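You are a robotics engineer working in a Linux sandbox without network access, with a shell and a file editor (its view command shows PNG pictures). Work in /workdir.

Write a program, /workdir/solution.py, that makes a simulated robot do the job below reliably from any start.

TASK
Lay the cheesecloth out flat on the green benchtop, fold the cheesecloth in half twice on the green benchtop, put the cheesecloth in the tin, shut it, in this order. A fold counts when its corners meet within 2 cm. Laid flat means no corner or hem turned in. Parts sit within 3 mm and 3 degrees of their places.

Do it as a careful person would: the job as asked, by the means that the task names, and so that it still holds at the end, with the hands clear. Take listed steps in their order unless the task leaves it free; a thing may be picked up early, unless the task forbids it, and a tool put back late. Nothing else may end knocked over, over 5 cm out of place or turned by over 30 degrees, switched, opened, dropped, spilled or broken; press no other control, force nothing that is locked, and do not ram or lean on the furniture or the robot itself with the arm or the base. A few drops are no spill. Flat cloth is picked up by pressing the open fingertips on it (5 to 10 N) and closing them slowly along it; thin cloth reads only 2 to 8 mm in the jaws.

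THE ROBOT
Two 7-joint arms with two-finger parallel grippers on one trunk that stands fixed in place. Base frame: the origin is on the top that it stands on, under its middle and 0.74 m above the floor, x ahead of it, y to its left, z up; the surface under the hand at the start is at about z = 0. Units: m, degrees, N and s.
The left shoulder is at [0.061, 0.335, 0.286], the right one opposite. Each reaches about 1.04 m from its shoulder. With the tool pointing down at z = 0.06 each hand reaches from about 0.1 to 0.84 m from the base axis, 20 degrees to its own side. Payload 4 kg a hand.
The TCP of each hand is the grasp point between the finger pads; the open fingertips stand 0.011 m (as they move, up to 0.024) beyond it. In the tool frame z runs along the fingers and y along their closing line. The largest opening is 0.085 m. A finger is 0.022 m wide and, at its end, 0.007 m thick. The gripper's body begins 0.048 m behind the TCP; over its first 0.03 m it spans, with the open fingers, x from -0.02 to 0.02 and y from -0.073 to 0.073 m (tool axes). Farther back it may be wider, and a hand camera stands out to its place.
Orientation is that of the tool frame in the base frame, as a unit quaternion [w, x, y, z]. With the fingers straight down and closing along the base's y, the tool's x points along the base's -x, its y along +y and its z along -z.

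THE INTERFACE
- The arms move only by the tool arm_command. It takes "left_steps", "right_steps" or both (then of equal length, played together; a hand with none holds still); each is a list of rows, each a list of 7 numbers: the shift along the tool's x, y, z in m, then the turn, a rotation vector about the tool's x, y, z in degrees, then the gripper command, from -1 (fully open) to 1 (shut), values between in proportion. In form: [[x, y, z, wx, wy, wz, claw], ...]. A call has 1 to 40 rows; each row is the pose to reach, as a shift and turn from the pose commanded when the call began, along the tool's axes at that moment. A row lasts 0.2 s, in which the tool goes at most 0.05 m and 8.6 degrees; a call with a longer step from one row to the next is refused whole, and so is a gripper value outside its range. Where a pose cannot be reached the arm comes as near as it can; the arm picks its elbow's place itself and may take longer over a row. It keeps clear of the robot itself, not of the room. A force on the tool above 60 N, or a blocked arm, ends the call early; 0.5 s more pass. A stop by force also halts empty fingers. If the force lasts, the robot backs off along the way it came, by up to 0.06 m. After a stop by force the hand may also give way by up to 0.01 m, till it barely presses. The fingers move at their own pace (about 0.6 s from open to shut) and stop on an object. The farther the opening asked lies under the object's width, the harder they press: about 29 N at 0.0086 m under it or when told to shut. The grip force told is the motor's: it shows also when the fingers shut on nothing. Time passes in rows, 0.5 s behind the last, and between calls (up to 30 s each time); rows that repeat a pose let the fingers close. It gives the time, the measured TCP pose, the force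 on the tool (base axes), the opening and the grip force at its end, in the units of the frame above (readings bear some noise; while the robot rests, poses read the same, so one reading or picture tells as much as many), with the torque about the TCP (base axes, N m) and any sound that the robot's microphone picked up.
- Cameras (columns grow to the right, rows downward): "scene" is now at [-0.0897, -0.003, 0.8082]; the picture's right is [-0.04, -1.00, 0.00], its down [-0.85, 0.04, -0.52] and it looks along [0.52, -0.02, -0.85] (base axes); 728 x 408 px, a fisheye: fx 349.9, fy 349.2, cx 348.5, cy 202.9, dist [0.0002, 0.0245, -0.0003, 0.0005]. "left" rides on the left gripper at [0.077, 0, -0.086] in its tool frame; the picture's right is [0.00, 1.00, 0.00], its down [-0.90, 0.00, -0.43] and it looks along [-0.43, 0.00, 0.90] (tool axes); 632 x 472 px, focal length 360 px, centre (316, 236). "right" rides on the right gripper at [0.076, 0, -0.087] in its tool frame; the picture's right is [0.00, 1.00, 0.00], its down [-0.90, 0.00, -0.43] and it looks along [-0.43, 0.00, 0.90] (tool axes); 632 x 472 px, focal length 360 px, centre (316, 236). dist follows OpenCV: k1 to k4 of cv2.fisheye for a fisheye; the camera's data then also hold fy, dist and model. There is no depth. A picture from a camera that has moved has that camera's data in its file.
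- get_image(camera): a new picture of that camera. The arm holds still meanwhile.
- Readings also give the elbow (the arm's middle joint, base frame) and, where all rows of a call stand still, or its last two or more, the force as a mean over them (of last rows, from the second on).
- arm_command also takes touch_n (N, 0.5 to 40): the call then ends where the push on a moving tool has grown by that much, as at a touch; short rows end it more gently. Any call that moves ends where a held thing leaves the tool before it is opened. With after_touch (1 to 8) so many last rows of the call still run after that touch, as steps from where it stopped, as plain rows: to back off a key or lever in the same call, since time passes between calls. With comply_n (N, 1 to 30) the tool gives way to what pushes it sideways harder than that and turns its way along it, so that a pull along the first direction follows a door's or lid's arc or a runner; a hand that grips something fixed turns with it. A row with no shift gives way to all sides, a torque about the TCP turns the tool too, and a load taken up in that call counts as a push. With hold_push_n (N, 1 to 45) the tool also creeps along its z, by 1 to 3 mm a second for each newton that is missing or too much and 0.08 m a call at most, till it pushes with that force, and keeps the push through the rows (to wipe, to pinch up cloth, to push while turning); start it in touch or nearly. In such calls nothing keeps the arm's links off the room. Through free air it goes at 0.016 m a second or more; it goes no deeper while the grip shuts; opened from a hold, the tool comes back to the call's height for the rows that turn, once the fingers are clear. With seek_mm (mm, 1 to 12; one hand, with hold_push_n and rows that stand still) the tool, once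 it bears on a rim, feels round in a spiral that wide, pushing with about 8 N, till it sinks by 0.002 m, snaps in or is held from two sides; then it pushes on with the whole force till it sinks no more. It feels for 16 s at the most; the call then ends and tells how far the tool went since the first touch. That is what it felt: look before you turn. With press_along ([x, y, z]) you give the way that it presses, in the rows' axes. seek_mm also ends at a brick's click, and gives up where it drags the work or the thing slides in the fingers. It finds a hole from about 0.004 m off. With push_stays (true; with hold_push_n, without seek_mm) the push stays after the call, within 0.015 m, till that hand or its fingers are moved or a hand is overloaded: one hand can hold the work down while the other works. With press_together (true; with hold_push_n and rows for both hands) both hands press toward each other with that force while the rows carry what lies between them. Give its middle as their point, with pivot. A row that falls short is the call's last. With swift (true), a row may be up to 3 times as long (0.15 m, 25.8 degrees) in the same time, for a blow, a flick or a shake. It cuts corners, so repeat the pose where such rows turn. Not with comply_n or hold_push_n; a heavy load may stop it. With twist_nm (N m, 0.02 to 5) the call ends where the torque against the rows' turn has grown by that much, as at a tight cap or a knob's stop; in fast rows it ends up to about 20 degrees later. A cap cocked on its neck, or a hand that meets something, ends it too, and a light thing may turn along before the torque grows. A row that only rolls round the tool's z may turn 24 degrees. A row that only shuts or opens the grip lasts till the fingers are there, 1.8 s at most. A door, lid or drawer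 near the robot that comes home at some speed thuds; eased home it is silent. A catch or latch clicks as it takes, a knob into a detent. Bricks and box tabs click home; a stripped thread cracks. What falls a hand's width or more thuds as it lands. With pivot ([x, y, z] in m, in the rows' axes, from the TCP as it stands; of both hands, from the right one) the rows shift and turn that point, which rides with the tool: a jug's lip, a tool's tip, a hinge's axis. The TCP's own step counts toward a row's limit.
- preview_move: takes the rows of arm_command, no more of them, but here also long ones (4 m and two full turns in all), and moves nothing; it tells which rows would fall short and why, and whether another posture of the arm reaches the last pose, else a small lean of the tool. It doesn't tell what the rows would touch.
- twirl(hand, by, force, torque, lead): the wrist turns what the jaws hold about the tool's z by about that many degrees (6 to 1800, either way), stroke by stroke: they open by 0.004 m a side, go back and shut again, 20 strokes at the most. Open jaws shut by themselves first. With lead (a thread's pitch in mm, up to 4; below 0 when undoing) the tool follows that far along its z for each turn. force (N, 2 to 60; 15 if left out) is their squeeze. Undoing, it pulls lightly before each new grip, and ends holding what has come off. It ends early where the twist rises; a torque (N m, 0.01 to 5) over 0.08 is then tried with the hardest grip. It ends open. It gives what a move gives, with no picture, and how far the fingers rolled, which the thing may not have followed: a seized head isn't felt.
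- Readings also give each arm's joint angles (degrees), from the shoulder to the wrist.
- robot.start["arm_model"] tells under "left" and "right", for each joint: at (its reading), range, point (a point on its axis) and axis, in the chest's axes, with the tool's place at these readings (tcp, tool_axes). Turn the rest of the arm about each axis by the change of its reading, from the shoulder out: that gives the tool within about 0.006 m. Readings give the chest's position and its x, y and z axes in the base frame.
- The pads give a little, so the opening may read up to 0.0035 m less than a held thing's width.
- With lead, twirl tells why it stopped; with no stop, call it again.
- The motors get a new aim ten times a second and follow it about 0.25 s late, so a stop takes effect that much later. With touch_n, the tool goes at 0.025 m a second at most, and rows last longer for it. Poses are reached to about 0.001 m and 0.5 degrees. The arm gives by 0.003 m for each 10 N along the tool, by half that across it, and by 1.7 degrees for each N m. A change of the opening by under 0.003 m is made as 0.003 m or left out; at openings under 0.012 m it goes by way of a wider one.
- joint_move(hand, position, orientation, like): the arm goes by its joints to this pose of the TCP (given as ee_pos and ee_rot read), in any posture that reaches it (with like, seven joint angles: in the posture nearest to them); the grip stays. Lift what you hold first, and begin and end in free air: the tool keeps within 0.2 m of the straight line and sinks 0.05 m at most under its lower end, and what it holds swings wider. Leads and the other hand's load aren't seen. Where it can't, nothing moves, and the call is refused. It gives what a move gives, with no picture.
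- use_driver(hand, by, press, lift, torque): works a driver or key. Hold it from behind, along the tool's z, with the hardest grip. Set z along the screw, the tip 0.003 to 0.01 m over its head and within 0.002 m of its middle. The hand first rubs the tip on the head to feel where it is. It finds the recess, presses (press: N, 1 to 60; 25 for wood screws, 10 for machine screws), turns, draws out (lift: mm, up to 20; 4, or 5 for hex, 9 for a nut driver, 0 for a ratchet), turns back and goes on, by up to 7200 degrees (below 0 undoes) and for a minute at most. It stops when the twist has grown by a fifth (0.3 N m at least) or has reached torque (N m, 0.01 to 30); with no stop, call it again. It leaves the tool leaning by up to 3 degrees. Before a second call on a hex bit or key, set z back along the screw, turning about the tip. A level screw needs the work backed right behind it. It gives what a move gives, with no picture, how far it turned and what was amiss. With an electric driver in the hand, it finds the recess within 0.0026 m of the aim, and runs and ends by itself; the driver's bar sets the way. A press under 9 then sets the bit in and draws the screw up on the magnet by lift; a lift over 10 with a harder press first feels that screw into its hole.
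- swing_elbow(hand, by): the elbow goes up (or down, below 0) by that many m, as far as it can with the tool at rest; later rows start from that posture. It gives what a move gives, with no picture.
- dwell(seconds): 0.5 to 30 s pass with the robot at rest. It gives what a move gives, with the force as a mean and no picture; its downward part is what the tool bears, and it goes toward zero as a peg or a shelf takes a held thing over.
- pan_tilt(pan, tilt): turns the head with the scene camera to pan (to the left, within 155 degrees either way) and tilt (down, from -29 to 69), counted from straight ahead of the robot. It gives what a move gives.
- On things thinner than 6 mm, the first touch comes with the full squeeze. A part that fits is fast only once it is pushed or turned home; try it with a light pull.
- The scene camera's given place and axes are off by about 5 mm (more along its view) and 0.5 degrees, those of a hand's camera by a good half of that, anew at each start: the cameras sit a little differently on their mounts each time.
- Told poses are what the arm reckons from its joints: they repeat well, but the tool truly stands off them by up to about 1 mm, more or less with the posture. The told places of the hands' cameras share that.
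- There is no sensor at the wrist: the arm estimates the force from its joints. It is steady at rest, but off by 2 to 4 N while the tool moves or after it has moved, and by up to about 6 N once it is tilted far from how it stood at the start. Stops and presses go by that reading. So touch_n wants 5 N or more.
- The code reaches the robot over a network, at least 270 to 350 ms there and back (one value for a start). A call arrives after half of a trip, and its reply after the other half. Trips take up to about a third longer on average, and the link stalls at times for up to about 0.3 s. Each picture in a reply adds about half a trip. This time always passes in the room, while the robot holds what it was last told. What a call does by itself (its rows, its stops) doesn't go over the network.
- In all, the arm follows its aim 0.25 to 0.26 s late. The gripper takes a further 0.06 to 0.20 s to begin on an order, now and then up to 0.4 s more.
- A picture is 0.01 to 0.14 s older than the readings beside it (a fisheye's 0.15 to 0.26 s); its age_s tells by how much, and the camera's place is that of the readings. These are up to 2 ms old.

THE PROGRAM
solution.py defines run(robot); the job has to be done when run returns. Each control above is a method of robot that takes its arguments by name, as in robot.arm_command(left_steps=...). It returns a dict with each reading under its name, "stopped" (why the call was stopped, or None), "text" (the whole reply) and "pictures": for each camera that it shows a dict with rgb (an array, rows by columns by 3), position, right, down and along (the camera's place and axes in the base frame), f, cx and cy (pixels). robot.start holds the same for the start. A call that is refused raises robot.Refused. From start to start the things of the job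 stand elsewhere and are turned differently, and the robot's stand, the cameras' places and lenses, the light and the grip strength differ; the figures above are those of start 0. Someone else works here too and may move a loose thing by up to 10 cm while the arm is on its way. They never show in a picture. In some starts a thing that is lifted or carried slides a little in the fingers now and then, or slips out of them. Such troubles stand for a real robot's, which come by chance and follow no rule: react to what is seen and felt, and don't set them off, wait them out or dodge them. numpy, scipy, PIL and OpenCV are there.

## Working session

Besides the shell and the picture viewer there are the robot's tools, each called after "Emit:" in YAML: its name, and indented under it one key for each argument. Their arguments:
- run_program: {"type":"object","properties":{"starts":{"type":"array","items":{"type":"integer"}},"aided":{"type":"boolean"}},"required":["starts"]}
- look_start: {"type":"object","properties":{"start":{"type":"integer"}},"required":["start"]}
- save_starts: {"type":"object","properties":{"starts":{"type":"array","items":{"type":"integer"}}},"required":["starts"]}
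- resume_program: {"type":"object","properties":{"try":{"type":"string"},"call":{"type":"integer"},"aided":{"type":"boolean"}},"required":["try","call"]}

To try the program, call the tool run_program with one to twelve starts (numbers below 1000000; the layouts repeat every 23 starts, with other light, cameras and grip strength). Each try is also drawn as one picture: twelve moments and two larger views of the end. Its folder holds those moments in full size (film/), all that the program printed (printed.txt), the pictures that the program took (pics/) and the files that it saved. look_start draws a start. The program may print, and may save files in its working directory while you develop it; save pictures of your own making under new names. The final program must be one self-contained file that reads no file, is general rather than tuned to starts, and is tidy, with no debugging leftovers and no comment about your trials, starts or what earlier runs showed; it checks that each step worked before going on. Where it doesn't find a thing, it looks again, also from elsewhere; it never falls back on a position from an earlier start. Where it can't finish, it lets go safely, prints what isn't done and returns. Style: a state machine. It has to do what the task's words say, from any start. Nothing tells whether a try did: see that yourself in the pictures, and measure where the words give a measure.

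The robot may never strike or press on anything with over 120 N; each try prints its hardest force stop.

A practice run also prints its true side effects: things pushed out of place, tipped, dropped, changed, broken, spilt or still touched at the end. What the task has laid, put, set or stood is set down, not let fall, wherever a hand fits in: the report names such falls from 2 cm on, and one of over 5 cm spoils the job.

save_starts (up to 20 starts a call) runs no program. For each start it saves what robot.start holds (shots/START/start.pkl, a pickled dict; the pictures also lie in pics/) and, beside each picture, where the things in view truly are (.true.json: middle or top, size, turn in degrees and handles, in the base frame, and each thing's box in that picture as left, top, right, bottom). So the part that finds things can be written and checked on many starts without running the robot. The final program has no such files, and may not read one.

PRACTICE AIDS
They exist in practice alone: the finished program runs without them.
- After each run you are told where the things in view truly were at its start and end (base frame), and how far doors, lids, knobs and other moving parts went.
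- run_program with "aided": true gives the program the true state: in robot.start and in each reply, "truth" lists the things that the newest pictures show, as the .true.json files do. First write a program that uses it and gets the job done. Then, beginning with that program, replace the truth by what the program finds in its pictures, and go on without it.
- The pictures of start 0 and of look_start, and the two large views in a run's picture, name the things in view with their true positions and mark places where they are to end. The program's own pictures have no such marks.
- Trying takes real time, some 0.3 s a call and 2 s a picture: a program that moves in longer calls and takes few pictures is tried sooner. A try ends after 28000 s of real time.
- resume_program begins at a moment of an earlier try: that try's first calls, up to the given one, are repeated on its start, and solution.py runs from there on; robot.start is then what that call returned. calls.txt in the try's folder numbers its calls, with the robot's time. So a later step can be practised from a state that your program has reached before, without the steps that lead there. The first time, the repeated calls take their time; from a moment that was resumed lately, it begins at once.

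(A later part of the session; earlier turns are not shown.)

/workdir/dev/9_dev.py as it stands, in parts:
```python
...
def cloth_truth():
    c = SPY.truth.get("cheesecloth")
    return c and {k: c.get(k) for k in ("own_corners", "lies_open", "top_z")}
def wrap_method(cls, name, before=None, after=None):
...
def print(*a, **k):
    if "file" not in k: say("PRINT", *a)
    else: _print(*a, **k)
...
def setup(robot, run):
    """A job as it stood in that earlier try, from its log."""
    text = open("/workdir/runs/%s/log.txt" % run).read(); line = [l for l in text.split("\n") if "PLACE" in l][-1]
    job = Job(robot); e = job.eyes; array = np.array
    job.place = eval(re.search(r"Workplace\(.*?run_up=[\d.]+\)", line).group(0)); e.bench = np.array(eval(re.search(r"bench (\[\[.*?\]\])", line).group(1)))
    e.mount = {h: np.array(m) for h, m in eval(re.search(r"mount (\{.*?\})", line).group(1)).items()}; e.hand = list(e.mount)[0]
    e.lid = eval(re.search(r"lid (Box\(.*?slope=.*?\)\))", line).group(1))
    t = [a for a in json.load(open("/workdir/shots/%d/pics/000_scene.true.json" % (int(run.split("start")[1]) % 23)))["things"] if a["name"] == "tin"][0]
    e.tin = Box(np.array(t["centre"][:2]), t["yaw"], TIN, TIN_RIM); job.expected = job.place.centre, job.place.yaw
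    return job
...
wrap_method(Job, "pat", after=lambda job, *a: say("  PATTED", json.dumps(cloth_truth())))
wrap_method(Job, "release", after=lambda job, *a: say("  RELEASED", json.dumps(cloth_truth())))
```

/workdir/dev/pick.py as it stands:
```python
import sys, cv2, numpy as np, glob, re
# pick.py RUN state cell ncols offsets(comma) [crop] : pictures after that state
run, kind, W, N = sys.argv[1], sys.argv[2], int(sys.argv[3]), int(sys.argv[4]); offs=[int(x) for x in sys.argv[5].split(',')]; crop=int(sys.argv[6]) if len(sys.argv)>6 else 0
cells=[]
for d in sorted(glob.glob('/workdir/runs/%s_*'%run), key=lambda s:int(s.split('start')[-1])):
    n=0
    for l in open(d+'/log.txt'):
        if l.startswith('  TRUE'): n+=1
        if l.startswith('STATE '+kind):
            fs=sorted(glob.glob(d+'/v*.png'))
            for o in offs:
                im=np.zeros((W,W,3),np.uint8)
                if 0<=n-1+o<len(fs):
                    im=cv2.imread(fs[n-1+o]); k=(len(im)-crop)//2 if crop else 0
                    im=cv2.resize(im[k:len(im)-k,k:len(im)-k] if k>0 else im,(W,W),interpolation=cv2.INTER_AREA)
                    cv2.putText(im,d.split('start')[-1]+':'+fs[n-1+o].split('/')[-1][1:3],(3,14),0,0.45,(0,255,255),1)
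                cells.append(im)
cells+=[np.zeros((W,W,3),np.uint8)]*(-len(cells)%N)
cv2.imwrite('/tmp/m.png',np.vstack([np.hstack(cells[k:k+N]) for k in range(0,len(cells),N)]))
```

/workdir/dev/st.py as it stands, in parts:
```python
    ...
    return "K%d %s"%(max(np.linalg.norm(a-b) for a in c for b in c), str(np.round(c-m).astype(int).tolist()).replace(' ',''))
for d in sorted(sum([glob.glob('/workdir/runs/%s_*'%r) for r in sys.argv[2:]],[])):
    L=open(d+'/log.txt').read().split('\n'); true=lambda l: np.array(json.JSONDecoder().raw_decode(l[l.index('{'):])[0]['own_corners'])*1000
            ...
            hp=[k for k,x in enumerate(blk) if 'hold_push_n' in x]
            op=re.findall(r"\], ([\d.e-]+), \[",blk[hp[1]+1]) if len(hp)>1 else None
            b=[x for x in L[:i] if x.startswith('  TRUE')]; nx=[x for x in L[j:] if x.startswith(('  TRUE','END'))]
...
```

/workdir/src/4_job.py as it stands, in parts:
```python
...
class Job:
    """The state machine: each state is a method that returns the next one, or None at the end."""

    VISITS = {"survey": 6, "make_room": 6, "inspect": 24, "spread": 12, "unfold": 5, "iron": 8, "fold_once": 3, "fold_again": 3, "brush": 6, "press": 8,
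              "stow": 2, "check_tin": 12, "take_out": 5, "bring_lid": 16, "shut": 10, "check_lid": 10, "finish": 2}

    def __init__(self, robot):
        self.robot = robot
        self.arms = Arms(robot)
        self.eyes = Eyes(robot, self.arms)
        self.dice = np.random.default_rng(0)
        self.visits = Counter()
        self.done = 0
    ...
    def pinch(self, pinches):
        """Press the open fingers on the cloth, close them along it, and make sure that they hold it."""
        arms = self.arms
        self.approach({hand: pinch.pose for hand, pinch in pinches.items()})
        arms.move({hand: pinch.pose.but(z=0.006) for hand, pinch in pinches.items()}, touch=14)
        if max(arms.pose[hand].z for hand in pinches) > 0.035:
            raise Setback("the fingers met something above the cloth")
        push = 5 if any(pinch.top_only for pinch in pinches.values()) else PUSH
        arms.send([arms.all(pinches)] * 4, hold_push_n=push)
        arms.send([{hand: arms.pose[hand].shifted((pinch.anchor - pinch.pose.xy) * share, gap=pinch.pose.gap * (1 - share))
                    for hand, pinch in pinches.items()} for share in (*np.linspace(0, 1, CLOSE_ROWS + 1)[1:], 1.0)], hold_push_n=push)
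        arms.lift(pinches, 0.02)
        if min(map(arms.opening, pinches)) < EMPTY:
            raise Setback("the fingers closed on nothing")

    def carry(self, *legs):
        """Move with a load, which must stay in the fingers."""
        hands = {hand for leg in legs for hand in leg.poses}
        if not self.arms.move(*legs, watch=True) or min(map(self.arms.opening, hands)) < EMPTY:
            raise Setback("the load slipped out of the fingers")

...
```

Emit:
run_program:
  starts: [0,1,2,3,4,5,6,7,8,9,10,11]
  aided: true

```text
start 0: the program ran to its end; ended at 478 s after 184 calls; force stops 0; side effects: none; picture: runs/071_start0/film.png
truly, at the start (base frame, m): cheesecloth middle [0.363, -0.005, 0.021], its own corners [[0.33, -0.099, 0.001], [0.294, 0.02, 0.001], [0.263, 0.051, 0.03], [0.48, -0.039, 0.001]], 25% lying open; green benchtop top [0.28, -0.05, 0.0], turned -90.0 degrees; cloth tin top [0.351, 0.32, 0.004], turned 64.0 degrees; tin middle [0.351, 0.32, 0.023], turned 64.0 degrees; blue tin lid middle [0.354, -0.369, 0.022], turned -25.0 degrees
truly, at the end (base frame, m): cheesecloth middle [0.401, -0.091, 0.002], its own corners [[0.571, 0.09, 0.004], [0.579, -0.257, 0.003], [0.235, -0.265, 0.001], [0.225, 0.074, 0.001]], 97% lying open; green benchtop top [0.28, -0.05, 0.0], turned -90.0 degrees; cloth tin top [0.351, 0.32, 0.004], turned 64.0 degrees; tin middle [0.351, 0.32, 0.023], turned 64.0 degrees; blue tin lid middle [0.361, -0.471, 0.022], turned 0.0 degrees

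start 1: the program ran to its end; ended at 353 s after 136 calls; force stops 0; side effects: none; picture: runs/071_start1/film.png
truly, at the start (base frame, m): cheesecloth middle [0.416, -0.023, 0.02], its own corners [[0.339, -0.086, 0.001], [0.355, 0.043, 0.001], [0.379, 0.076, 0.038], [0.511, -0.107, 0.001]], 27% lying open; green benchtop top [0.28, -0.05, 0.0], turned -90.0 degrees; cloth tin top [0.3, 0.342, 0.004], turned -75.0 degrees; tin middle [0.3, 0.342, 0.023], turned -75.0 degrees; blue tin lid middle [0.43, -0.336, 0.022], turned 11.0 degrees
truly, at the end (base frame, m): cheesecloth middle [0.296, 0.359, 0.012], its own corners [[0.234, 0.273, 0.005], [0.26, 0.259, 0.014], [0.252, 0.253, 0.01], [0.242, 0.273, 0.011]], 26% lying open; green benchtop top [0.28, -0.05, 0.0], turned -90.0 degrees; cloth tin top [0.3, 0.342, 0.004], turned -75.0 degrees; tin middle [0.3, 0.342, 0.023], turned -75.0 degrees; blue tin lid middle [0.478, -0.442, 0.022], turned 0.0 degrees

start 2: the program ran to its end; ended at 381 s after 134 calls; force stops 0; side effects: none; picture: runs/071_start2/film.png
truly, at the start (base frame, m): cheesecloth middle [0.336, 0.224, 0.02], its own corners [[0.254, 0.161, 0.001], [0.264, 0.288, 0.001], [0.283, 0.318, 0.037], [0.417, 0.129, 0.001]], 28% lying open; green benchtop top [0.18, 0.25, 0.0], turned -90.0 degrees; cloth tin top [0.262, 0.541, 0.004], turned -98.0 degrees; tin middle [0.262, 0.541, 0.023], turned -98.0 degrees; blue tin lid middle [0.224, -0.03, 0.022], turned 95.0 degrees
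truly, at the end (base frame, m): cheesecloth middle [0.248, 0.568, 0.016], its own corners [[0.274, 0.466, 0.009], [0.294, 0.478, 0.005], [0.314, 0.479, 0.005], [0.297, 0.469, 0.013]], 24% lying open; green benchtop top [0.18, 0.25, 0.0], turned -90.0 degrees; cloth tin top [0.262, 0.541, 0.004], turned -98.0 degrees; tin middle [0.262, 0.541, 0.023], turned -98.0 degrees; blue tin lid middle [-0.039, 0.628, 0.022], turned 87.0 degrees

start 3: the program ran to its end; ended at 488 s after 186 calls; force stops 0; side effects: none; picture: runs/071_start3/film.png
truly, at the start (base frame, m): cheesecloth middle [0.419, 0.119, 0.02], its own corners [[0.321, 0.127, 0.001], [0.421, 0.192, 0.001], [0.472, 0.219, 0.04], [0.395, -0.003, 0.001]], 26% lying open; green benchtop top [0.304, 0.191, 0.0], turned -135.0 degrees; cloth tin top [0.625, 0.396, 0.004], turned -166.0 degrees; tin middle [0.625, 0.396, 0.023], turned -166.0 degrees; blue tin lid middle [0.193, -0.098, 0.022], turned 140.0 degrees
truly, at the end (base frame, m): cheesecloth middle [0.357, 0.081, 0.002], its own corners [[0.371, 0.328, 0.008], [0.119, 0.095, 0.009], [0.345, -0.169, 0.001], [0.601, 0.065, 0.006]], 97% lying open; green benchtop top [0.304, 0.191, 0.0], turned -135.0 degrees; cloth tin top [0.625, 0.396, 0.004], turned -166.0 degrees; tin middle [0.625, 0.396, 0.023], turned -166.0 degrees; blue tin lid middle [0.523, 0.709, 0.022], turned 130.0 degrees

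start 4: the program ran to its end; ended at 518 s after 195 calls; force stops 0; side effects: none; picture: runs/071_start4/film.png
truly, at the start (base frame, m): cheesecloth middle [0.474, -0.049, 0.021], its own corners [[0.415, -0.137, 0.001], [0.412, -0.01, 0.001], [0.412, 0.079, 0.007], [0.553, -0.136, 0.002]], 29% lying open; green benchtop top [0.28, -0.05, 0.0], turned -90.0 degrees; cloth tin top [0.433, 0.358, 0.004], turned 179.0 degrees; tin middle [0.433, 0.358, 0.023], turned 179.0 degrees; blue tin lid middle [0.324, -0.34, 0.022], turned 112.0 degrees
truly, at the end (base frame, m): cheesecloth middle [0.397, -0.025, 0.002], its own corners [[0.222, -0.202, 0.002], [0.261, 0.116, 0.017], [0.568, 0.154, 0.013], [0.567, -0.202, 0.013]], 95% lying open; green benchtop top [0.28, -0.05, 0.0], turned -90.0 degrees; cloth tin top [0.433, 0.358, 0.004], turned 179.0 degrees; tin middle [0.433, 0.358, 0.023], turned 179.0 degrees; blue tin lid middle [0.322, -0.413, 0.022], turned 90.0 degrees

start 5: the program ran to its end; ended at 444 s after 169 calls; force stops 0; side effects: none; picture: runs/071_start5/film.png
truly, at the start (base frame, m): cheesecloth middle [0.413, 0.042, 0.019], its own corners [[0.349, -0.036, 0.001], [0.357, 0.082, 0.001], [0.363, 0.103, 0.026], [0.517, -0.047, 0.001]], 27% lying open; green benchtop top [0.23, 0.0, 0.0], turned -90.0 degrees; cloth tin top [0.345, 0.309, 0.004], turned 10.0 degrees; tin middle [0.345, 0.309, 0.023], turned 10.0 degrees; blue tin lid middle [0.323, -0.327, 0.022], turned 78.0 degrees
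truly, at the end (base frame, m): cheesecloth middle [0.44, -0.064, 0.008], its own corners [[0.552, -0.207, 0.001], [0.312, -0.03, 0.001], [0.557, 0.102, 0.001], [0.527, -0.215, 0.011]], 45% lying open; green benchtop top [0.23, 0.0, 0.0], turned -90.0 degrees; cloth tin top [0.345, 0.309, 0.004], turned 9.0 degrees; tin middle [0.345, 0.309, 0.023], turned 9.0 degrees; blue tin lid middle [0.318, -0.455, 0.022], turned 89.0 degrees

start 6: the program ran to its end; ended at 470 s after 178 calls; force stops 0; side effects: none; picture: runs/071_start6/film.png
truly, at the start (base frame, m): cheesecloth middle [0.412, -0.067, 0.022], its own corners [[0.345, -0.144, 0.001], [0.352, -0.025, 0.001], [0.364, 0.033, 0.038], [0.54, -0.143, 0.002]], 29% lying open; green benchtop top [0.28, -0.05, 0.0], turned -90.0 degrees; cloth tin top [0.417, 0.288, 0.004], turned 81.0 degrees; tin middle [0.417, 0.288, 0.023], turned 81.0 degrees; blue tin lid middle [0.353, -0.403, 0.022], turned -30.0 degrees
truly, at the end (base frame, m): cheesecloth middle [0.532, -0.103, 0.005], its own corners [[0.437, 0.047, 0.001], [0.493, 0.098, 0.008], [0.433, -0.25, 0.001], [0.465, -0.298, 0.008]], 50% lying open; green benchtop top [0.28, -0.05, 0.0], turned -90.0 degrees; cloth tin top [0.417, 0.288, 0.004], turned 81.0 degrees; tin middle [0.417, 0.288, 0.023], turned 81.0 degrees; blue tin lid middle [0.338, -0.488, 0.022], turned -1.0 degrees

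start 7: the program ran to its end; ended at 506 s after 187 calls; force stops 0; side effects: none; picture: runs/071_start7/film.png
truly, at the start (base frame, m): cheesecloth middle [0.356, -0.048, 0.021], its own corners [[0.264, -0.091, 0.001], [0.32, 0.015, 0.002], [0.35, 0.002, 0.007], [0.423, -0.158, 0.003]], 27% lying open; green benchtop top [0.18, -0.05, 0.0], turned -90.0 degrees; cloth tin top [0.307, 0.31, 0.004], turned 176.0 degrees; tin middle [0.307, 0.31, 0.023], turned 176.0 degrees; blue tin lid middle [0.326, -0.388, 0.022], turned -131.0 degrees
truly, at the end (base frame, m): cheesecloth middle [0.362, -0.041, 0.002], its own corners [[0.556, -0.182, -0.012], [0.244, -0.214, 0.001], [0.167, 0.116, 0.006], [0.499, 0.068, 0.001]], 91% lying open; green benchtop top [0.18, -0.05, 0.0], turned -90.0 degrees; cloth tin top [0.307, 0.31, 0.004], turned 176.0 degrees; tin middle [0.307, 0.31, 0.023], turned 176.0 degrees; blue tin lid middle [0.338, -0.435, 0.022], turned -90.0 degrees

start 8: the program ran to its end; ended at 490 s after 186 calls; force stops 0; side effects: none; picture: runs/071_start8/film.png
truly, at the start (base frame, m): cheesecloth middle [0.412, 0.101, 0.019], its own corners [[0.308, 0.094, 0.001], [0.407, 0.176, 0.001], [0.436, 0.22, 0.019], [0.42, -0.017, 0.001]], 28% lying open; green benchtop top [0.304, 0.191, 0.0], turned -135.0 degrees; cloth tin top [0.646, 0.325, 0.004], turned 158.0 degrees; tin middle [0.646, 0.325, 0.023], turned 158.0 degrees; blue tin lid middle [0.222, -0.107, 0.022], turned 41.0 degrees
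truly, at the end (base frame, m): cheesecloth middle [0.341, 0.064, 0.002], its own corners [[0.339, -0.187, 0.011], [0.121, 0.07, 0.001], [0.333, 0.301, 0.021], [0.582, 0.067, 0.011]], 96% lying open; green benchtop top [0.304, 0.191, 0.0], turned -135.0 degrees; cloth tin top [0.646, 0.325, 0.004], turned 158.0 degrees; tin middle [0.646, 0.325, 0.023], turned 158.0 degrees; blue tin lid middle [0.397, 0.547, 0.022], turned 43.0 degrees

start 9: the program ran to its end; ended at 295 s after 116 calls; force stops 0; side effects: none; picture: runs/071_start9/film.png
truly, at the start (base frame, m): cheesecloth middle [0.466, -0.089, 0.02], its own corners [[0.385, -0.145, 0.001], [0.417, -0.026, 0.001], [0.441, 0.015, 0.042], [0.51, -0.183, 0.001]], 24% lying open; green benchtop top [0.28, -0.05, 0.0], turned -90.0 degrees; cloth tin top [0.42, 0.331, 0.004], turned 64.0 degrees; tin middle [0.42, 0.331, 0.023], turned 64.0 degrees; blue tin lid middle [0.35, -0.44, 0.022], turned -51.0 degrees
truly, at the end (base frame, m): cheesecloth middle [0.404, 0.336, 0.009], its own corners [[0.377, 0.443, 0.006], [0.394, 0.421, 0.005], [0.386, 0.452, 0.005], [0.392, 0.371, 0.008]], 26% lying open; green benchtop top [0.28, -0.05, 0.0], turned -90.0 degrees; cloth tin top [0.42, 0.331, 0.004], turned 64.0 degrees; tin middle [0.42, 0.331, 0.023], turned 64.0 degrees; blue tin lid middle [0.338, -0.471, 0.022], turned -90.0 degrees

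start 10: the program ran to its end; ended at 486 s after 192 calls; force stops 0; side effects: none; picture: runs/071_start10/film.png
truly, at the start (base frame, m): cheesecloth middle [0.435, 0.119, 0.02], its own corners [[0.332, 0.121, 0.001], [0.426, 0.202, 0.001], [0.478, 0.223, 0.049], [0.409, 0.016, 0.015]], 26% lying open; green benchtop top [0.304, 0.191, 0.0], turned -135.0 degrees; cloth tin top [0.648, 0.409, 0.004], turned 9.0 degrees; tin middle [0.648, 0.409, 0.023], turned 9.0 degrees; blue tin lid middle [0.201, -0.156, 0.022], turned -42.0 degrees
truly, at the end (base frame, m): cheesecloth middle [0.356, 0.199, 0.005], its own corners [[0.225, 0.214, 0.001], [0.365, 0.239, 0.01], [0.374, 0.327, 0.003], [0.374, 0.326, 0.001]], 31% lying open; green benchtop top [0.304, 0.191, 0.0], turned -135.0 degrees; tin middle [0.648, 0.409, 0.023], turned 9.0 degrees; blue tin lid middle [0.537, 0.729, 0.022], turned -45.0 degrees

start 11: the program ran to its end; ended at 480 s after 176 calls; force stops 0; side effects: none; picture: runs/071_start11/film.png
truly, at the start (base frame, m): cheesecloth middle [0.429, 0.009, 0.021], its own corners [[0.347, -0.05, 0.001], [0.359, 0.076, 0.001], [0.39, 0.068, 0.042], [0.477, -0.09, 0.001]], 24% lying open; green benchtop top [0.28, -0.05, 0.0], turned -90.0 degrees; cloth tin top [0.39, 0.426, 0.004], turned 6.0 degrees; tin middle [0.39, 0.426, 0.023], turned 6.0 degrees; blue tin lid middle [0.314, -0.289, 0.022], turned -175.0 degrees
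truly, at the end (base frame, m): cheesecloth middle [0.303, 0.033, 0.003], its own corners [[0.223, 0.209, 0.001], [0.222, -0.137, 0.017], [0.213, -0.133, 0.012], [0.231, 0.206, 0.001]], 49% lying open; green benchtop top [0.28, -0.05, 0.0], turned -90.0 degrees; cloth tin top [0.39, 0.426, 0.004], turned 6.0 degrees; tin middle [0.39, 0.426, 0.023], turned 6.0 degrees; blue tin lid middle [0.339, -0.355, 0.022], turned 179.0 degrees
```

```bash
cd /workdir; cat > dev/tr.py <<'EOF'
import sys,glob,re,json,numpy as np
# tr.py RUN [starts]: trace of the corner errors through folds, pats and stow
def C(l):
    t=json.JSONDecoder().raw_decode(l[l.index('{'):])[0]; return np.array(t['own_corners'])*1000, t['lies_open']
def show(l):
    c,o=C(l); sp=max(np.linalg.norm(a-b) for a in c for b in c)
    if sp<110: 
        m=c.mean(0); m[2]=0; return 'K%d/%d%s'%(sp,max(np.linalg.norm((a-b)[:2]) for a in c for b in c),str(np.round(c-m).astype(int).tolist()).replace(' ','') if FULL else '')
    ps=min((((0,1),(2,3)),((0,3),(1,2))),key=lambda ps:sum(np.linalg.norm(c[a]-c[b]) for a,b in ps))
    if max(np.linalg.norm(c[a]-c[b]) for a,b in ps)<100: return 'p'+','.join('%d'%np.linalg.norm(c[a]-c[b]) for a,b in ps)
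    return '%d%%'%(o*100)
FULL='-f' in sys.argv; sel=[a for a in sys.argv[2:] if a!='-f']
for d in sorted(glob.glob('/workdir/runs/%s_*'%sys.argv[1]), key=lambda s:int(s.split('start')[-1])):
    if sel and d.split('start')[-1] not in sel: continue
    out=[]; st=''; L=open(d+'/log.txt').read().split('\n')
    for i,l in enumerate(L):
        if l.startswith('STATE'):
            n=l.split()[1]
            if n!='inspect': st=n; out+=[] if n in('survey','make_room') else [{'spread':'s','fold_once':'\n    F1','fold_again':'F2','check_tin':'tin'}.get(n,n)]
        elif l.startswith('  VARY'): out.append('{'+re.sub(r"[' {}]|STOW_|F[12]_",'',l[l.index('{'):])+'}')
        elif l.startswith('  TRUE') and 'null' not in l:
            m=re.search(r'creases (\d+)',L[i-1]); out.append('['+show(l)+(' c'+m.group(1) if m and st not in('spread','make_room','unfold') else '')+']')
        elif l.startswith(('  HELD','  RELEASED')) and st in('stow',): out.append(l[2].lower()+':'+show(l))
        elif l.startswith('  PATTED'): out.append(show(l))
        elif "{'hold_push_n': 14}" in l and "{'hold_push_n': 14}" in L[i-1] and st in('fold_once','fold_again','stow'): out.append('o'+','.join('%.1f'%(1000*float(x)) for x in re.findall(r"\], ([\d.e-]+), \[",L[i+1])))
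        elif l.startswith('PRINT') and 'enough' not in l: out.append('<'+l[6:].strip()[:60].replace('the fingers closed on nothing','empty').replace('the load slipped out of the fingers','slip')+'>')
        elif l.startswith('CRASH'): out.append('CRASH '+' '.join(L[i+1:i+14])[-400:])
        elif l.startswith('END'): out.append(l.split()[1]+' END '+show(l))
    print(d.split('start')[-1]+':',' '.join(out))
EOF
python3 dev/tr.py 071
```

```text
0: [25%] s [74%] s [96%] {HEIGHT:0.165,SWEEP:0.03,SLIDE:0.0,LEAN:0} 
    F1 o1.9,1.7 [p2,10 c5] press p3,10 p3,10 F2 o3.1 [K22/22 c476] press K22/22 stow o4.8 h:K28/23 r:K28/27 K28/27 tin [K28/27 c1404] take_out [p48,19 c73] s [54%] s [73%] s t=478.2 END 97%
1: <make_room: the knob is not between the fingers> [27%] s [88%] s [99%] {HEIGHT:0.165,SWEEP:0.0,SLIDE:0.0175,LEAN:0} 
    F1 o2.1,1.6 [p3,2 c3] press p3,3 p3,3 F2 o4.8 [K17/17 c134] press K17/17 stow o3.7 h:K47/41 r:K32/30 K30/29 tin [K30/29 c143] t=352.4 END K30/29
2: [28%] s [47%] s [68%] s [96%] iron [97% c0] {HEIGHT:0.165,SWEEP:0.03,SLIDE:0.0,LEAN:0} 
    F1 o2.0,2.0 [p3,7 c78] press p4,7 p3,7 F2 o6.8 [K18/18 c617] press K18/18 stow o3.5 h:K43/41 r:K42/42 K42/42 tin [K42/42 c61] t=380.0 END K42/42
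3: [26%] s [70%] s [45%] s <spread: empty> [45%] s [88%] s [99%] {HEIGHT:0.135,SWEEP:0.0,SLIDE:0.0175,LEAN:0} 
    F1 o2.1,2.1 [p7,6 c0] press p7,6 p7,6 F2 o2.3 [K31/27 c1422] unfold [28%] s [66%] s t=488.1 END 97%
4: [28%] s [77%] s [96%] {HEIGHT:0.135,SWEEP:0.03,SLIDE:0.0,LEAN:0} 
    F1 o1.5,1.5 [p18,10 c3] press p18,10 p18,11 F2 o2.8 [27% c2524] brush [K20/20 c2229] brush [K20/20 c2257] unfold [56%] s [86%] s [96%] iron [97% c0] iron [98% c0] s t=517.5 END 95%
5: [27%] s [39%] s [76%] s [82%] s [92%] s [99%] {HEIGHT:0.165,SWEEP:0.03,SLIDE:0.0,LEAN:0} 
    F1 o1.6,2.0 [p3,6 c0] press p3,6 p4,6 F2 o2.7 [K21/21 c2268] unfold [p28,51] s t=443.4 END 45%
6: [28%] s [83%] s [96%] {HEIGHT:0.165,SWEEP:0.0,SLIDE:0.0175,LEAN:0} 
    F1 o1.7,1.7 [p9,3 c156] press p9,3 p9,2 F2 o3.1 [K30/30 c1058] brush [K57/56 c1717] unfold [p28,69] s [p39,40] s [30%] s [35%] s t=469.8 END p76,58
7: [27%] s [32%] s <spread: slip> [36%] s [43%] s [69%] s [71%] s [93%] s [84%] s [95%] s [80%] s t=505.5 END 91%
8: [28%] s [81%] s [99%] {HEIGHT:0.135,SWEEP:0.03,SLIDE:0.0,LEAN:0} 
    F1 o2.1,2.1 [p11,5 c255] press p11,5 p11,5 F2 o2.1 [32% c3133] unfold <unfold: empty> [31%] s [32%] s [37%] s [77%] s t=489.6 END 96%
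9: [24%] s [80%] s [98%] {HEIGHT:0.135,SWEEP:0.03,SLIDE:0.0,LEAN:0} 
    F1 o2.0,2.3 [p17,7 c0] press p12,6 p12,6 F2 o2.6 [K87/87 c488] press K87/87 stow o6.9 h:K25/25 r:K76/76 K81/81 tin [K81/81 c435] t=294.3 END K81/81
10: [26%] s [41%] s [64%] s [98%] iron [97% c0] iron [97% c0] s [98%] iron [100% c0] {HEIGHT:0.135,SWEEP:0.0,SLIDE:0.0175,LEAN:0} 
    F1 o1.6,0.8 [64% c1788] s [99%] {HEIGHT:0.165,SWEEP:0.0,SLIDE:0.0175,LEAN:0} 
    F1 o2.0,2.0 [p6,4 c0] press p6,2 p6,2 F2 o2.7 t=485.9 END 31%
11: [24%] s [89%] s [98%] {HEIGHT:0.135,SWEEP:0.0,SLIDE:0.0175,LEAN:0} 
    F1 o1.5,1.5 [p22,18 c64] press p21,18 p21,19 F2 o4.0 [K29/29 c271] press K30/30 stow o4.5 h:K40/29 r:K35/34 K34/34 tin [K34/34 c65] take_out [31% c2711] s [66%] s [97%] {HEIGHT:0.165,SWEEP:0.0,SLIDE:0.0175,LEAN:0} 
    F1 o1.5,2.5 t=479.6 END p8,11
```

```bash
cd /workdir; python3 dev/pick.py 071 fold_again 300 5 1 300; python3 dev/tr.py 071 -f | grep -o "F2 o.*" | cut -c1-520
```

```text
F2 o3.1 [K22/22[[10,-5,7],[-9,-5,1],[-11,4,6],[9,5,5]] c476] press K22/22[[10,-5,7],[-9,-4,1],[-11,4,6],[9,5,5]] stow o4.8 h:K28/23[[10,2,26],[-13,-4,11],[-1,-1,23],[3,2,9]] r:K28/27[[12,-4,15],[-14,-4,5],[-6,7,22],[8,1,9]] K28/27[[12,-4,15],[-14,-4,5],[-6,7,22],[8,1,9]] tin [K28/27[[12,-4,15],[-14,-4,5],[-6,7,22],[8,1,9]] c1404] take_out [p48,19 c73] s [54%] s [73%] s t=478.2 END 97%
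F2 o4.8 [K17/17[[-4,6,1],[8,-2,7],[2,-9,7],[-6,6,3]] c134] press K17/17[[-4,7,1],[7,-3,6],[2,-9,5],[-6,6,3]] stow o3.7 h:K47/41[[-25,-9,5],[16,0,28],[12,1,22],[-3,9,18]] r:K32/30[[-14,8,5],[13,-6,17],[5,-12,14],[-4,8,11]] K30/29[[-13,8,5],[13,-6,14],[5,-12,10],[-5,8,11]] tin [K30/29[[-13,8,5],[13,-6,14],[5,-12,10],[-5,8,11]] c143] t=352.4 END K30/29[[-13,8,5],[13,-6,14],[5,-12,10],[-5,8,11]]
F2 o6.8 [K18/18[[-3,2,1],[-6,3,3],[8,-9,3],[2,3,8]] c617] press K18/18[[-3,2,1],[-6,4,3],[8,-8,3],[0,2,8]] stow o3.5 h:K43/41[[-19,-18,10],[14,0,5],[8,14,20],[-3,6,23]] r:K42/42[[-21,-7,9],[-1,5,5],[19,6,5],[2,-4,13]] K42/42[[-21,-7,9],[-1,5,5],[19,6,5],[2,-4,13]] tin [K42/42[[-21,-7,9],[-1,5,5],[19,6,5],[2,-4,13]] c61] t=380.0 END K42/42[[-21,-7,9],[-1,5,5],[19,6,5],[2,-4,13]]
F2 o2.3 [K31/27[[-6,-16,15],[-2,7,1],[-8,7,3],[15,2,1]] c1422] unfold [28%] s [66%] s t=488.1 END 97%
F2 o2.8 [27% c2524] brush [K20/20[[-13,-4,5],[1,9,8],[7,-5,7],[6,-1,6]] c2229] brush [K20/20[[-13,-4,5],[1,10,8],[7,-6,7],[6,0,6]] c2257] unfold [56%] s [86%] s [96%] iron [97% c0] iron [98% c0] s t=517.5 END 95%
F2 o2.7 [K21/21[[-10,0,6],[9,-9,4],[8,8,8],[-7,2,3]] c2268] unfold [p28,51] s t=443.4 END 45%
F2 o3.1 [K30/30[[10,-8,18],[-12,-1,1],[-14,-1,3],[14,10,4]] c1058] brush [K57/56[[31,18,14],[-16,-12,2],[-18,-12,4],[4,6,3]] c1717] unfold [p28,69] s [p39,40] s [30%] s [35%] s t=469.8 END p76,58
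F2 o2.1 [32% c3133] unfold <unfold: empty> [31%] s [32%] s [37%] s [77%] s t=489.6 END 96%
F2 o2.6 [K87/87[[-8,4,5],[-12,20,1],[-16,24,5],[35,-48,6]] c488] press K87/87[[-9,4,5],[-11,20,1],[-15,24,5],[36,-48,6]] stow o6.9 h:K25/25[[-5,1,18],[-1,10,5],[5,5,10],[0,-15,7]] r:K76/76[[-8,20,8],[4,2,5],[2,28,5],[2,-48,8]] K81/81[[-10,21,6],[7,-1,5],[-1,30,5],[5,-51,8]] tin [K81/81[[-10,21,6],[7,-1,5],[-1,30,5],[5,-51,8]] c435] t=294.3 END K81/81[[-10,21,6],[7,-1,5],[-1,30,5],[5,-51,8]]
F2 o2.7 t=485.9 END 31%
F2 o4.0 [K29/29[[-9,-4,2],[-13,9,10],[12,-6,7],[11,2,3]] c271] press K30/30[[-8,-4,2],[-14,9,10],[12,-6,7],[12,2,3]] stow o4.5 h:K40/29[[0,-2,27],[-13,15,51],[8,-6,32],[6,-6,22]] r:K35/34[[-4,-4,10],[-20,6,16],[10,-4,12],[14,2,8]] K34/34[[-5,-4,8],[-20,6,14],[10,-4,12],[14,2,8]] tin [K34/34[[-5,-4,8],[-20,6,14],[10,-4,12],[14,2,8]] c65] take_out [31% c2711] s [66%] s [97%] {HEIGHT:0.165,SWEEP:0.0,SLIDE:0.0175,LEAN:0} 
```

View /tmp/m.png

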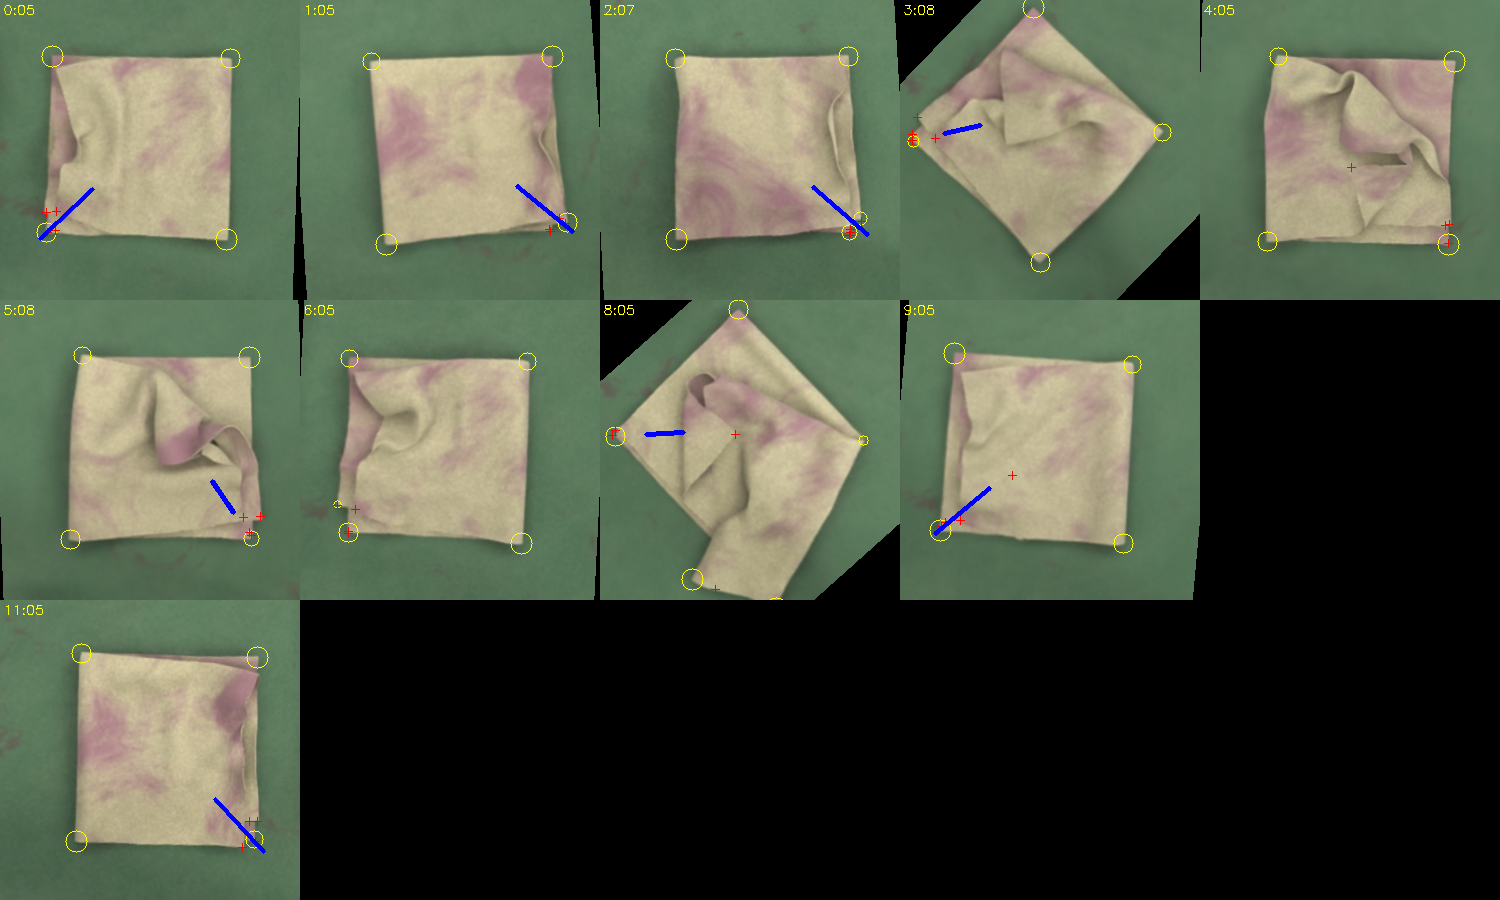

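```bash
cd /workdir; for n in 051 052 053 054; do echo == $n; cut -c1-260 runs/${n}_*/log.txt | grep -v "SHAPE\|TRUE" | head -22; done
```

```text
== 051
    #1 get_image {'camera': 'left'}
VARIANT {'bite': 0.031, 'height': 0.07, 'rest': 0.008, 'sweep': 0.04, 'spots': (0.25, 0.75)}
  cost inf [-0.99998843 -0.00480825]
  PINCH [('left', [0.553, -0.169], -180, -270, [3.0, 15.0], 0.22, False), ('right', [0.554, 0.009], -180, -270, [3.0, 0.0], 0.0, False)]
    #2 t=186.6 rows=16   ('l', [0.498, -0.144, 0.251], [-2.0, -0.0, -0.0], 0.0376, [43, 43, -4]) ('r', [0.582, -0.189, 0.183], [-1.0, -1.0, -1.0], 0.0372, [30, 40, 29]) left hand out of reach, approached as far as the arm can: row 12 (row 12: the arm would mee
    REFUSED joint_move left it found no way there; nothing moved
    REFUSED joint_move right it found no way there; nothing moved
    REFUSED joint_move left it found no way there; nothing moved
    REFUSED joint_move right it found no way there; nothing moved
CRASH Traceback (most recent call last):
  File "solution.py", line 1792, in run
    try: globals().get("experiment", lambda r: Job(r).run())(SPY)
         ~~~~~~~~~~~~~~~~~~~~~~~~~~~~~~~~~~~~~~~~~~~~~~~~~~~^^^^^
  File "<string>", line 6, in experiment
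  File "<string>", line 25, in fold2
  File "solution.py", line 1743, in new
    r = old(self, *a, **k)
  File "solution.py", line 1514, in pinch
    self.approach({hand: pinch.pose for hand, pinch in pinches.items()})
    ~~~~~~~~~~~~~^^^^^^^^^^^^^^^^^^^^^^^^^^^^^^^^^^^^^^^^^^^^^^^^^^^^^^^
  File "solution.py", line 1509, in approach
    self.arms.travel({**idle, **{hand: pose.but(z=0.065) for hand, pose in poses.items()}})
== 052
    #1 get_image {'camera': 'left'}
VARIANT {'bite': 0.031, 'height': 0.07, 'rest': 0.008, 'sweep': 0.04, 'spots': (0.15, 0.85)}
  cost inf [-0.99998449 -0.00558311]
  PINCH [('left', [0.552, -0.205], -180, -270, [3.0, 20.0], 0.3, False), ('right', [0.555, 0.045], -180, -270, [3.0, 0.0], 0.0, False)]
    #2 t=186.9 rows=17  stopped in row 13 (left hand): the arm was blocked (arm near the other ('l', [0.488, -0.159, 0.261], [1.0, 1.0, -2.0], 0.0376, [44, 42, -3]) ('r', [0.586, -0.201, 0.189], [-1.0, -1.0, 1.0], 0.0372, [24, 39, 19]) right hand out of reach,
    REFUSED joint_move left it found no way there; nothing moved
    REFUSED joint_move right it found no way there; nothing moved
    REFUSED joint_move left it found no way there; nothing moved
    REFUSED joint_move right it found no way there; nothing moved
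CRASH Traceback (most recent call last):
  File "solution.py", line 1792, in run
    try: globals().get("experiment", lambda r: Job(r).run())(SPY)
         ~~~~~~~~~~~~~~~~~~~~~~~~~~~~~~~~~~~~~~~~~~~~~~~~~~~^^^^^
  File "<string>", line 6, in experiment
  File "<string>", line 25, in fold2
  File "solution.py", line 1743, in new
    r = old(self, *a, **k)
  File "solution.py", line 1514, in pinch
    self.approach({hand: pinch.pose for hand, pinch in pinches.items()})
    ~~~~~~~~~~~~~^^^^^^^^^^^^^^^^^^^^^^^^^^^^^^^^^^^^^^^^^^^^^^^^^^^^^^^
  File "solution.py", line 1509, in approach
    self.arms.travel({**idle, **{hand: pose.but(z=0.065) for hand, pose in poses.items()}})
== 053
    #1 get_image {'camera': 'left'}
VARIANT {'bite': 0.031, 'height': 0.07, 'rest': 0.008, 'sweep': 0.04, 'spots': (0.25, 0.75), 'lean': 25}
  cost inf [-0.99998415 -0.00563515]
  PINCH [('left', [0.553, -0.169], -180, -270, [3.0, 15.0], 0.22, False), ('right', [0.554, 0.009], -180, -270, [3.0, 0.0], 0.0, False)]
    #2 t=186.1 rows=16   ('l', [0.498, -0.143, 0.25], [-3.0, -1.0, -0.0], 0.0376, [43, 43, -4]) ('r', [0.582, -0.189, 0.184], [-1.0, -2.0, -0.0], 0.0372, [30, 40, 29]) left hand out of reach, approached as far as the arm can: row 12 (row 12: the arm would meet
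    REFUSED joint_move left it found no way there; nothing moved
    REFUSED joint_move right it found no way there; nothing moved
    REFUSED joint_move left it found no way there; nothing moved
    REFUSED joint_move right it found no way there; nothing moved
CRASH Traceback (most recent call last):
  File "solution.py", line 1792, in run
    try: globals().get("experiment", lambda r: Job(r).run())(SPY)
         ~~~~~~~~~~~~~~~~~~~~~~~~~~~~~~~~~~~~~~~~~~~~~~~~~~~^^^^^
  File "<string>", line 6, in experiment
  File "<string>", line 25, in fold2
  File "solution.py", line 1743, in new
    r = old(self, *a, **k)
  File "solution.py", line 1514, in pinch
    self.approach({hand: pinch.pose for hand, pinch in pinches.items()})
    ~~~~~~~~~~~~~^^^^^^^^^^^^^^^^^^^^^^^^^^^^^^^^^^^^^^^^^^^^^^^^^^^^^^^
  File "solution.py", line 1509, in approach
    self.arms.travel({**idle, **{hand: pose.but(z=0.065) for hand, pose in poses.items()}})
== 054
    #1 get_image {'camera': 'left'}
VARIANT {'bite': 0.031, 'height': 0.07, 'rest': 0.008, 'sweep': 0.04, 'spots': (0.043, 0.957)}
  cost inf [-0.99998415 -0.00563515]
  PINCH [('left', [0.552, -0.243], -180, -270, [3.0, 20.0], 0.73, False), ('right', [0.555, 0.083], -180, -270, [3.0, 0.0], 0.0, False)]
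    #2 t=190.1 rows=18  stopped in row 14 (left hand): the arm was blocked (arm near the other ('l', [0.501, -0.189, 0.245], [-0.0, 1.0, -2.0], 0.0376, [44, 47, -4]) ('r', [0.6, -0.145, 0.182], [-2.0, -1.0, -0.0], 0.0372, [-3, 52, -50]) left hand out of reach,
    REFUSED joint_move left it found no way there; nothing moved
    REFUSED joint_move right it found no way there; nothing moved
    REFUSED joint_move left it found no way there; nothing moved
    REFUSED joint_move right it found no way there; nothing moved
CRASH Traceback (most recent call last):
  File "solution.py", line 1792, in run
    try: globals().get("experiment", lambda r: Job(r).run())(SPY)
         ~~~~~~~~~~~~~~~~~~~~~~~~~~~~~~~~~~~~~~~~~~~~~~~~~~~^^^^^
  File "<string>", line 6, in experiment
  File "<string>", line 25, in fold2
  File "solution.py", line 1743, in new
    r = old(self, *a, **k)
  File "solution.py", line 1514, in pinch
    self.approach({hand: pinch.pose for hand, pinch in pinches.items()})
    ~~~~~~~~~~~~~^^^^^^^^^^^^^^^^^^^^^^^^^^^^^^^^^^^^^^^^^^^^^^^^^^^^^^^
  File "solution.py", line 1509, in approach
    self.arms.travel({**idle, **{hand: pose.but(z=0.065) for hand, pose in poses.items()}})
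```

```bash
cd /workdir; for d in $(ls -d runs/0[0-4]*); do v=$(grep -h -m1 VARIANT $d/log.txt 2>/dev/null | cut -c1-140); [ -n "$v" ] && echo ${d#runs/} $v $(grep -h "RESULT" $d/log.txt | tail -1 | cut -c1-90 | sed 's/, /,/g'); done | tail -50
```

```text
045_start17 VARIANT {} RESULT K18 [[-2,-6,16],[0,-3,2],[-1,1,4],[4,9,8]]
046_start17 VARIANT {'lean': 40, 'sweep': 0.04} RESULT K13 [[-1,-2,9],[-1,-4,1],[-3,0,3],[4,6,6]]
047_start17 VARIANT {'spots': (0.25, 0.75)}
048_start17 VARIANT {'spots': (0.1, 0.9), 'sweep': 0.04}
049_start17 VARIANT {'over': 0.025, 'sweep': 0.04} RESULT K45 [[1,16,2],[-2,-22,1],[-4,-18,3],[5,23,2]]
```

```bash
cd /workdir; for d in $(ls -d runs/0[0-4]*); do python3 - $d <<'EOF'
import sys,re
d=sys.argv[1]
try: L=open(d+'/log.txt').read().split('\n')
except: sys.exit()
for i,l in enumerate(L):
    if 'PINCH' in l and l.count("('")==2:
        m=re.findall(r"\('(\w+)', \[([\d.-]+), ([\d.-]+)\], ([\d-]+)",l)
        if len(m)==2:
            dx=float(m[0][1])-float(m[1][1]); dy=float(m[0][2])-float(m[1][2]); prev=[x for x in L[:i] if x.startswith('STATE')]
            if (not prev or 'fold' in prev[-1]) and (abs(dx)>abs(dy)*1.2 or (dx*dx+dy*dy)**.5<0.2): print(d[5:],i,prev[-1][:20] if prev else '',l[:170])
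EOF
done | head -40
```

```text
036_start1 69 STATE fold_once t=13   PINCH [('left', [0.247, -0.165], 84, -186, [-0.0, -3.0], 0.0, False), ('right', [0.562, -0.19], 84, -186, [-0.0, -3.0], 0.0, False)]
036_start1 171 STATE fold_once t=35   PINCH [('left', [0.258, -0.178], 88, -182, [-0.0, -3.0], 0.0, False), ('right', [0.579, -0.182], 88, -182, [-0.0, -3.0], 0.0, False)]
036_start1 184 STATE fold_once t=36   PINCH [('left', [0.258, -0.178], 88, -182, [-0.0, -3.0], 0.0, False), ('right', [0.578, -0.182], 88, -182, [-0.0, -3.0], 0.0, False)]
036_start14 58 STATE fold_once t=12   PINCH [('left', [0.181, -0.147], 75, -195, [-1.0, -3.0], 0.0, False), ('right', [0.483, -0.228], 75, -195, [-1.0, -3.0], 0.0, False)]
036_start14 74 STATE fold_once t=14   PINCH [('left', [0.182, -0.145], 75, -195, [-1.0, -3.0], 0.0, False), ('right', [0.483, -0.228], 75, -195, [-1.0, -3.0], 0.0, False)]
042_start2 146 STATE fold_once t=30   PINCH [('left', [0.152, -0.174], 90, -360, [15.0, -3.0], 0.26, False), ('right', [0.471, -0.168], 90, -180, [0.0, -3.0], 0.0, False)]
044_start1 127 STATE fold_again t=2   PINCH [('right', [0.394, -0.065], -91, -181, [8.0, -0.0], 0.0, False), ('left', [0.245, -0.063], -91, -361, [-8.0, 0.0], 0.0, False)]
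044_start11 113 STATE fold_again t=2   PINCH [('right', [0.325, 0.032], 90, 0, [-8.0, 0.0], 0.0, False), ('left', [0.47, 0.032], 90, -180, [8.0, -0.0], 0.0, False)]
044_start16 90 STATE fold_again t=1   PINCH [('right', [0.454, -0.029], -89, -179, [8.0, 0.0], 0.0, False), ('left', [0.308, -0.031], -89, -359, [-8.0, -0.0], 0.0, False)]
044_start17 110 STATE fold_again t=2   PINCH [('right', [0.387, -0.082], -90, -180, [8.0, -0.0], 0.0, False), ('left', [0.241, -0.082], -90, -360, [-8.0, 0.0], 0.0, False)]
044_start18 119 STATE fold_again t=2   PINCH [('right', [0.384, -0.043], -87, -177, [8.0, 0.0], 0.0, False), ('left', [0.233, -0.051], -87, -357, [-8.0, -0.0], 0.0, False)]
044_start20 117 STATE fold_again t=2   PINCH [('right', [0.398, -0.07], -90, -180, [8.0, -0.0], 0.0, False), ('left', [0.253, -0.069], -90, -360, [-8.0, 0.0], 0.0, False)]
044_start4 82 STATE fold_again t=1   PINCH [('right', [0.451, -0.032], -91, -181, [8.0, -0.0], 0.0, False), ('left', [0.304, -0.028], -91, -361, [-8.0, 0.0], 0.0, False)]
044_start9 104 STATE fold_again t=2   PINCH [('right', [0.385, -0.084], -92, -182, [8.0, -0.0], 0.0, False), ('left', [0.237, -0.079], -92, -362, [-8.0, 0.0], 0.0, False)]
047_start17 6    PINCH [('left', [0.266, -0.227], 89, -361, [-0.0, -3.0], 0.0, False), ('right', [0.354, -0.229], 89, -181, [-0.0, -3.0], 0.0, False)]
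048_start17 6    PINCH [('left', [0.24, -0.226], 89, -361, [10.0, -3.0], 0.15, False), ('right', [0.381, -0.229], 89, -181, [-0.0, -3.0], 0.0, False)]
```

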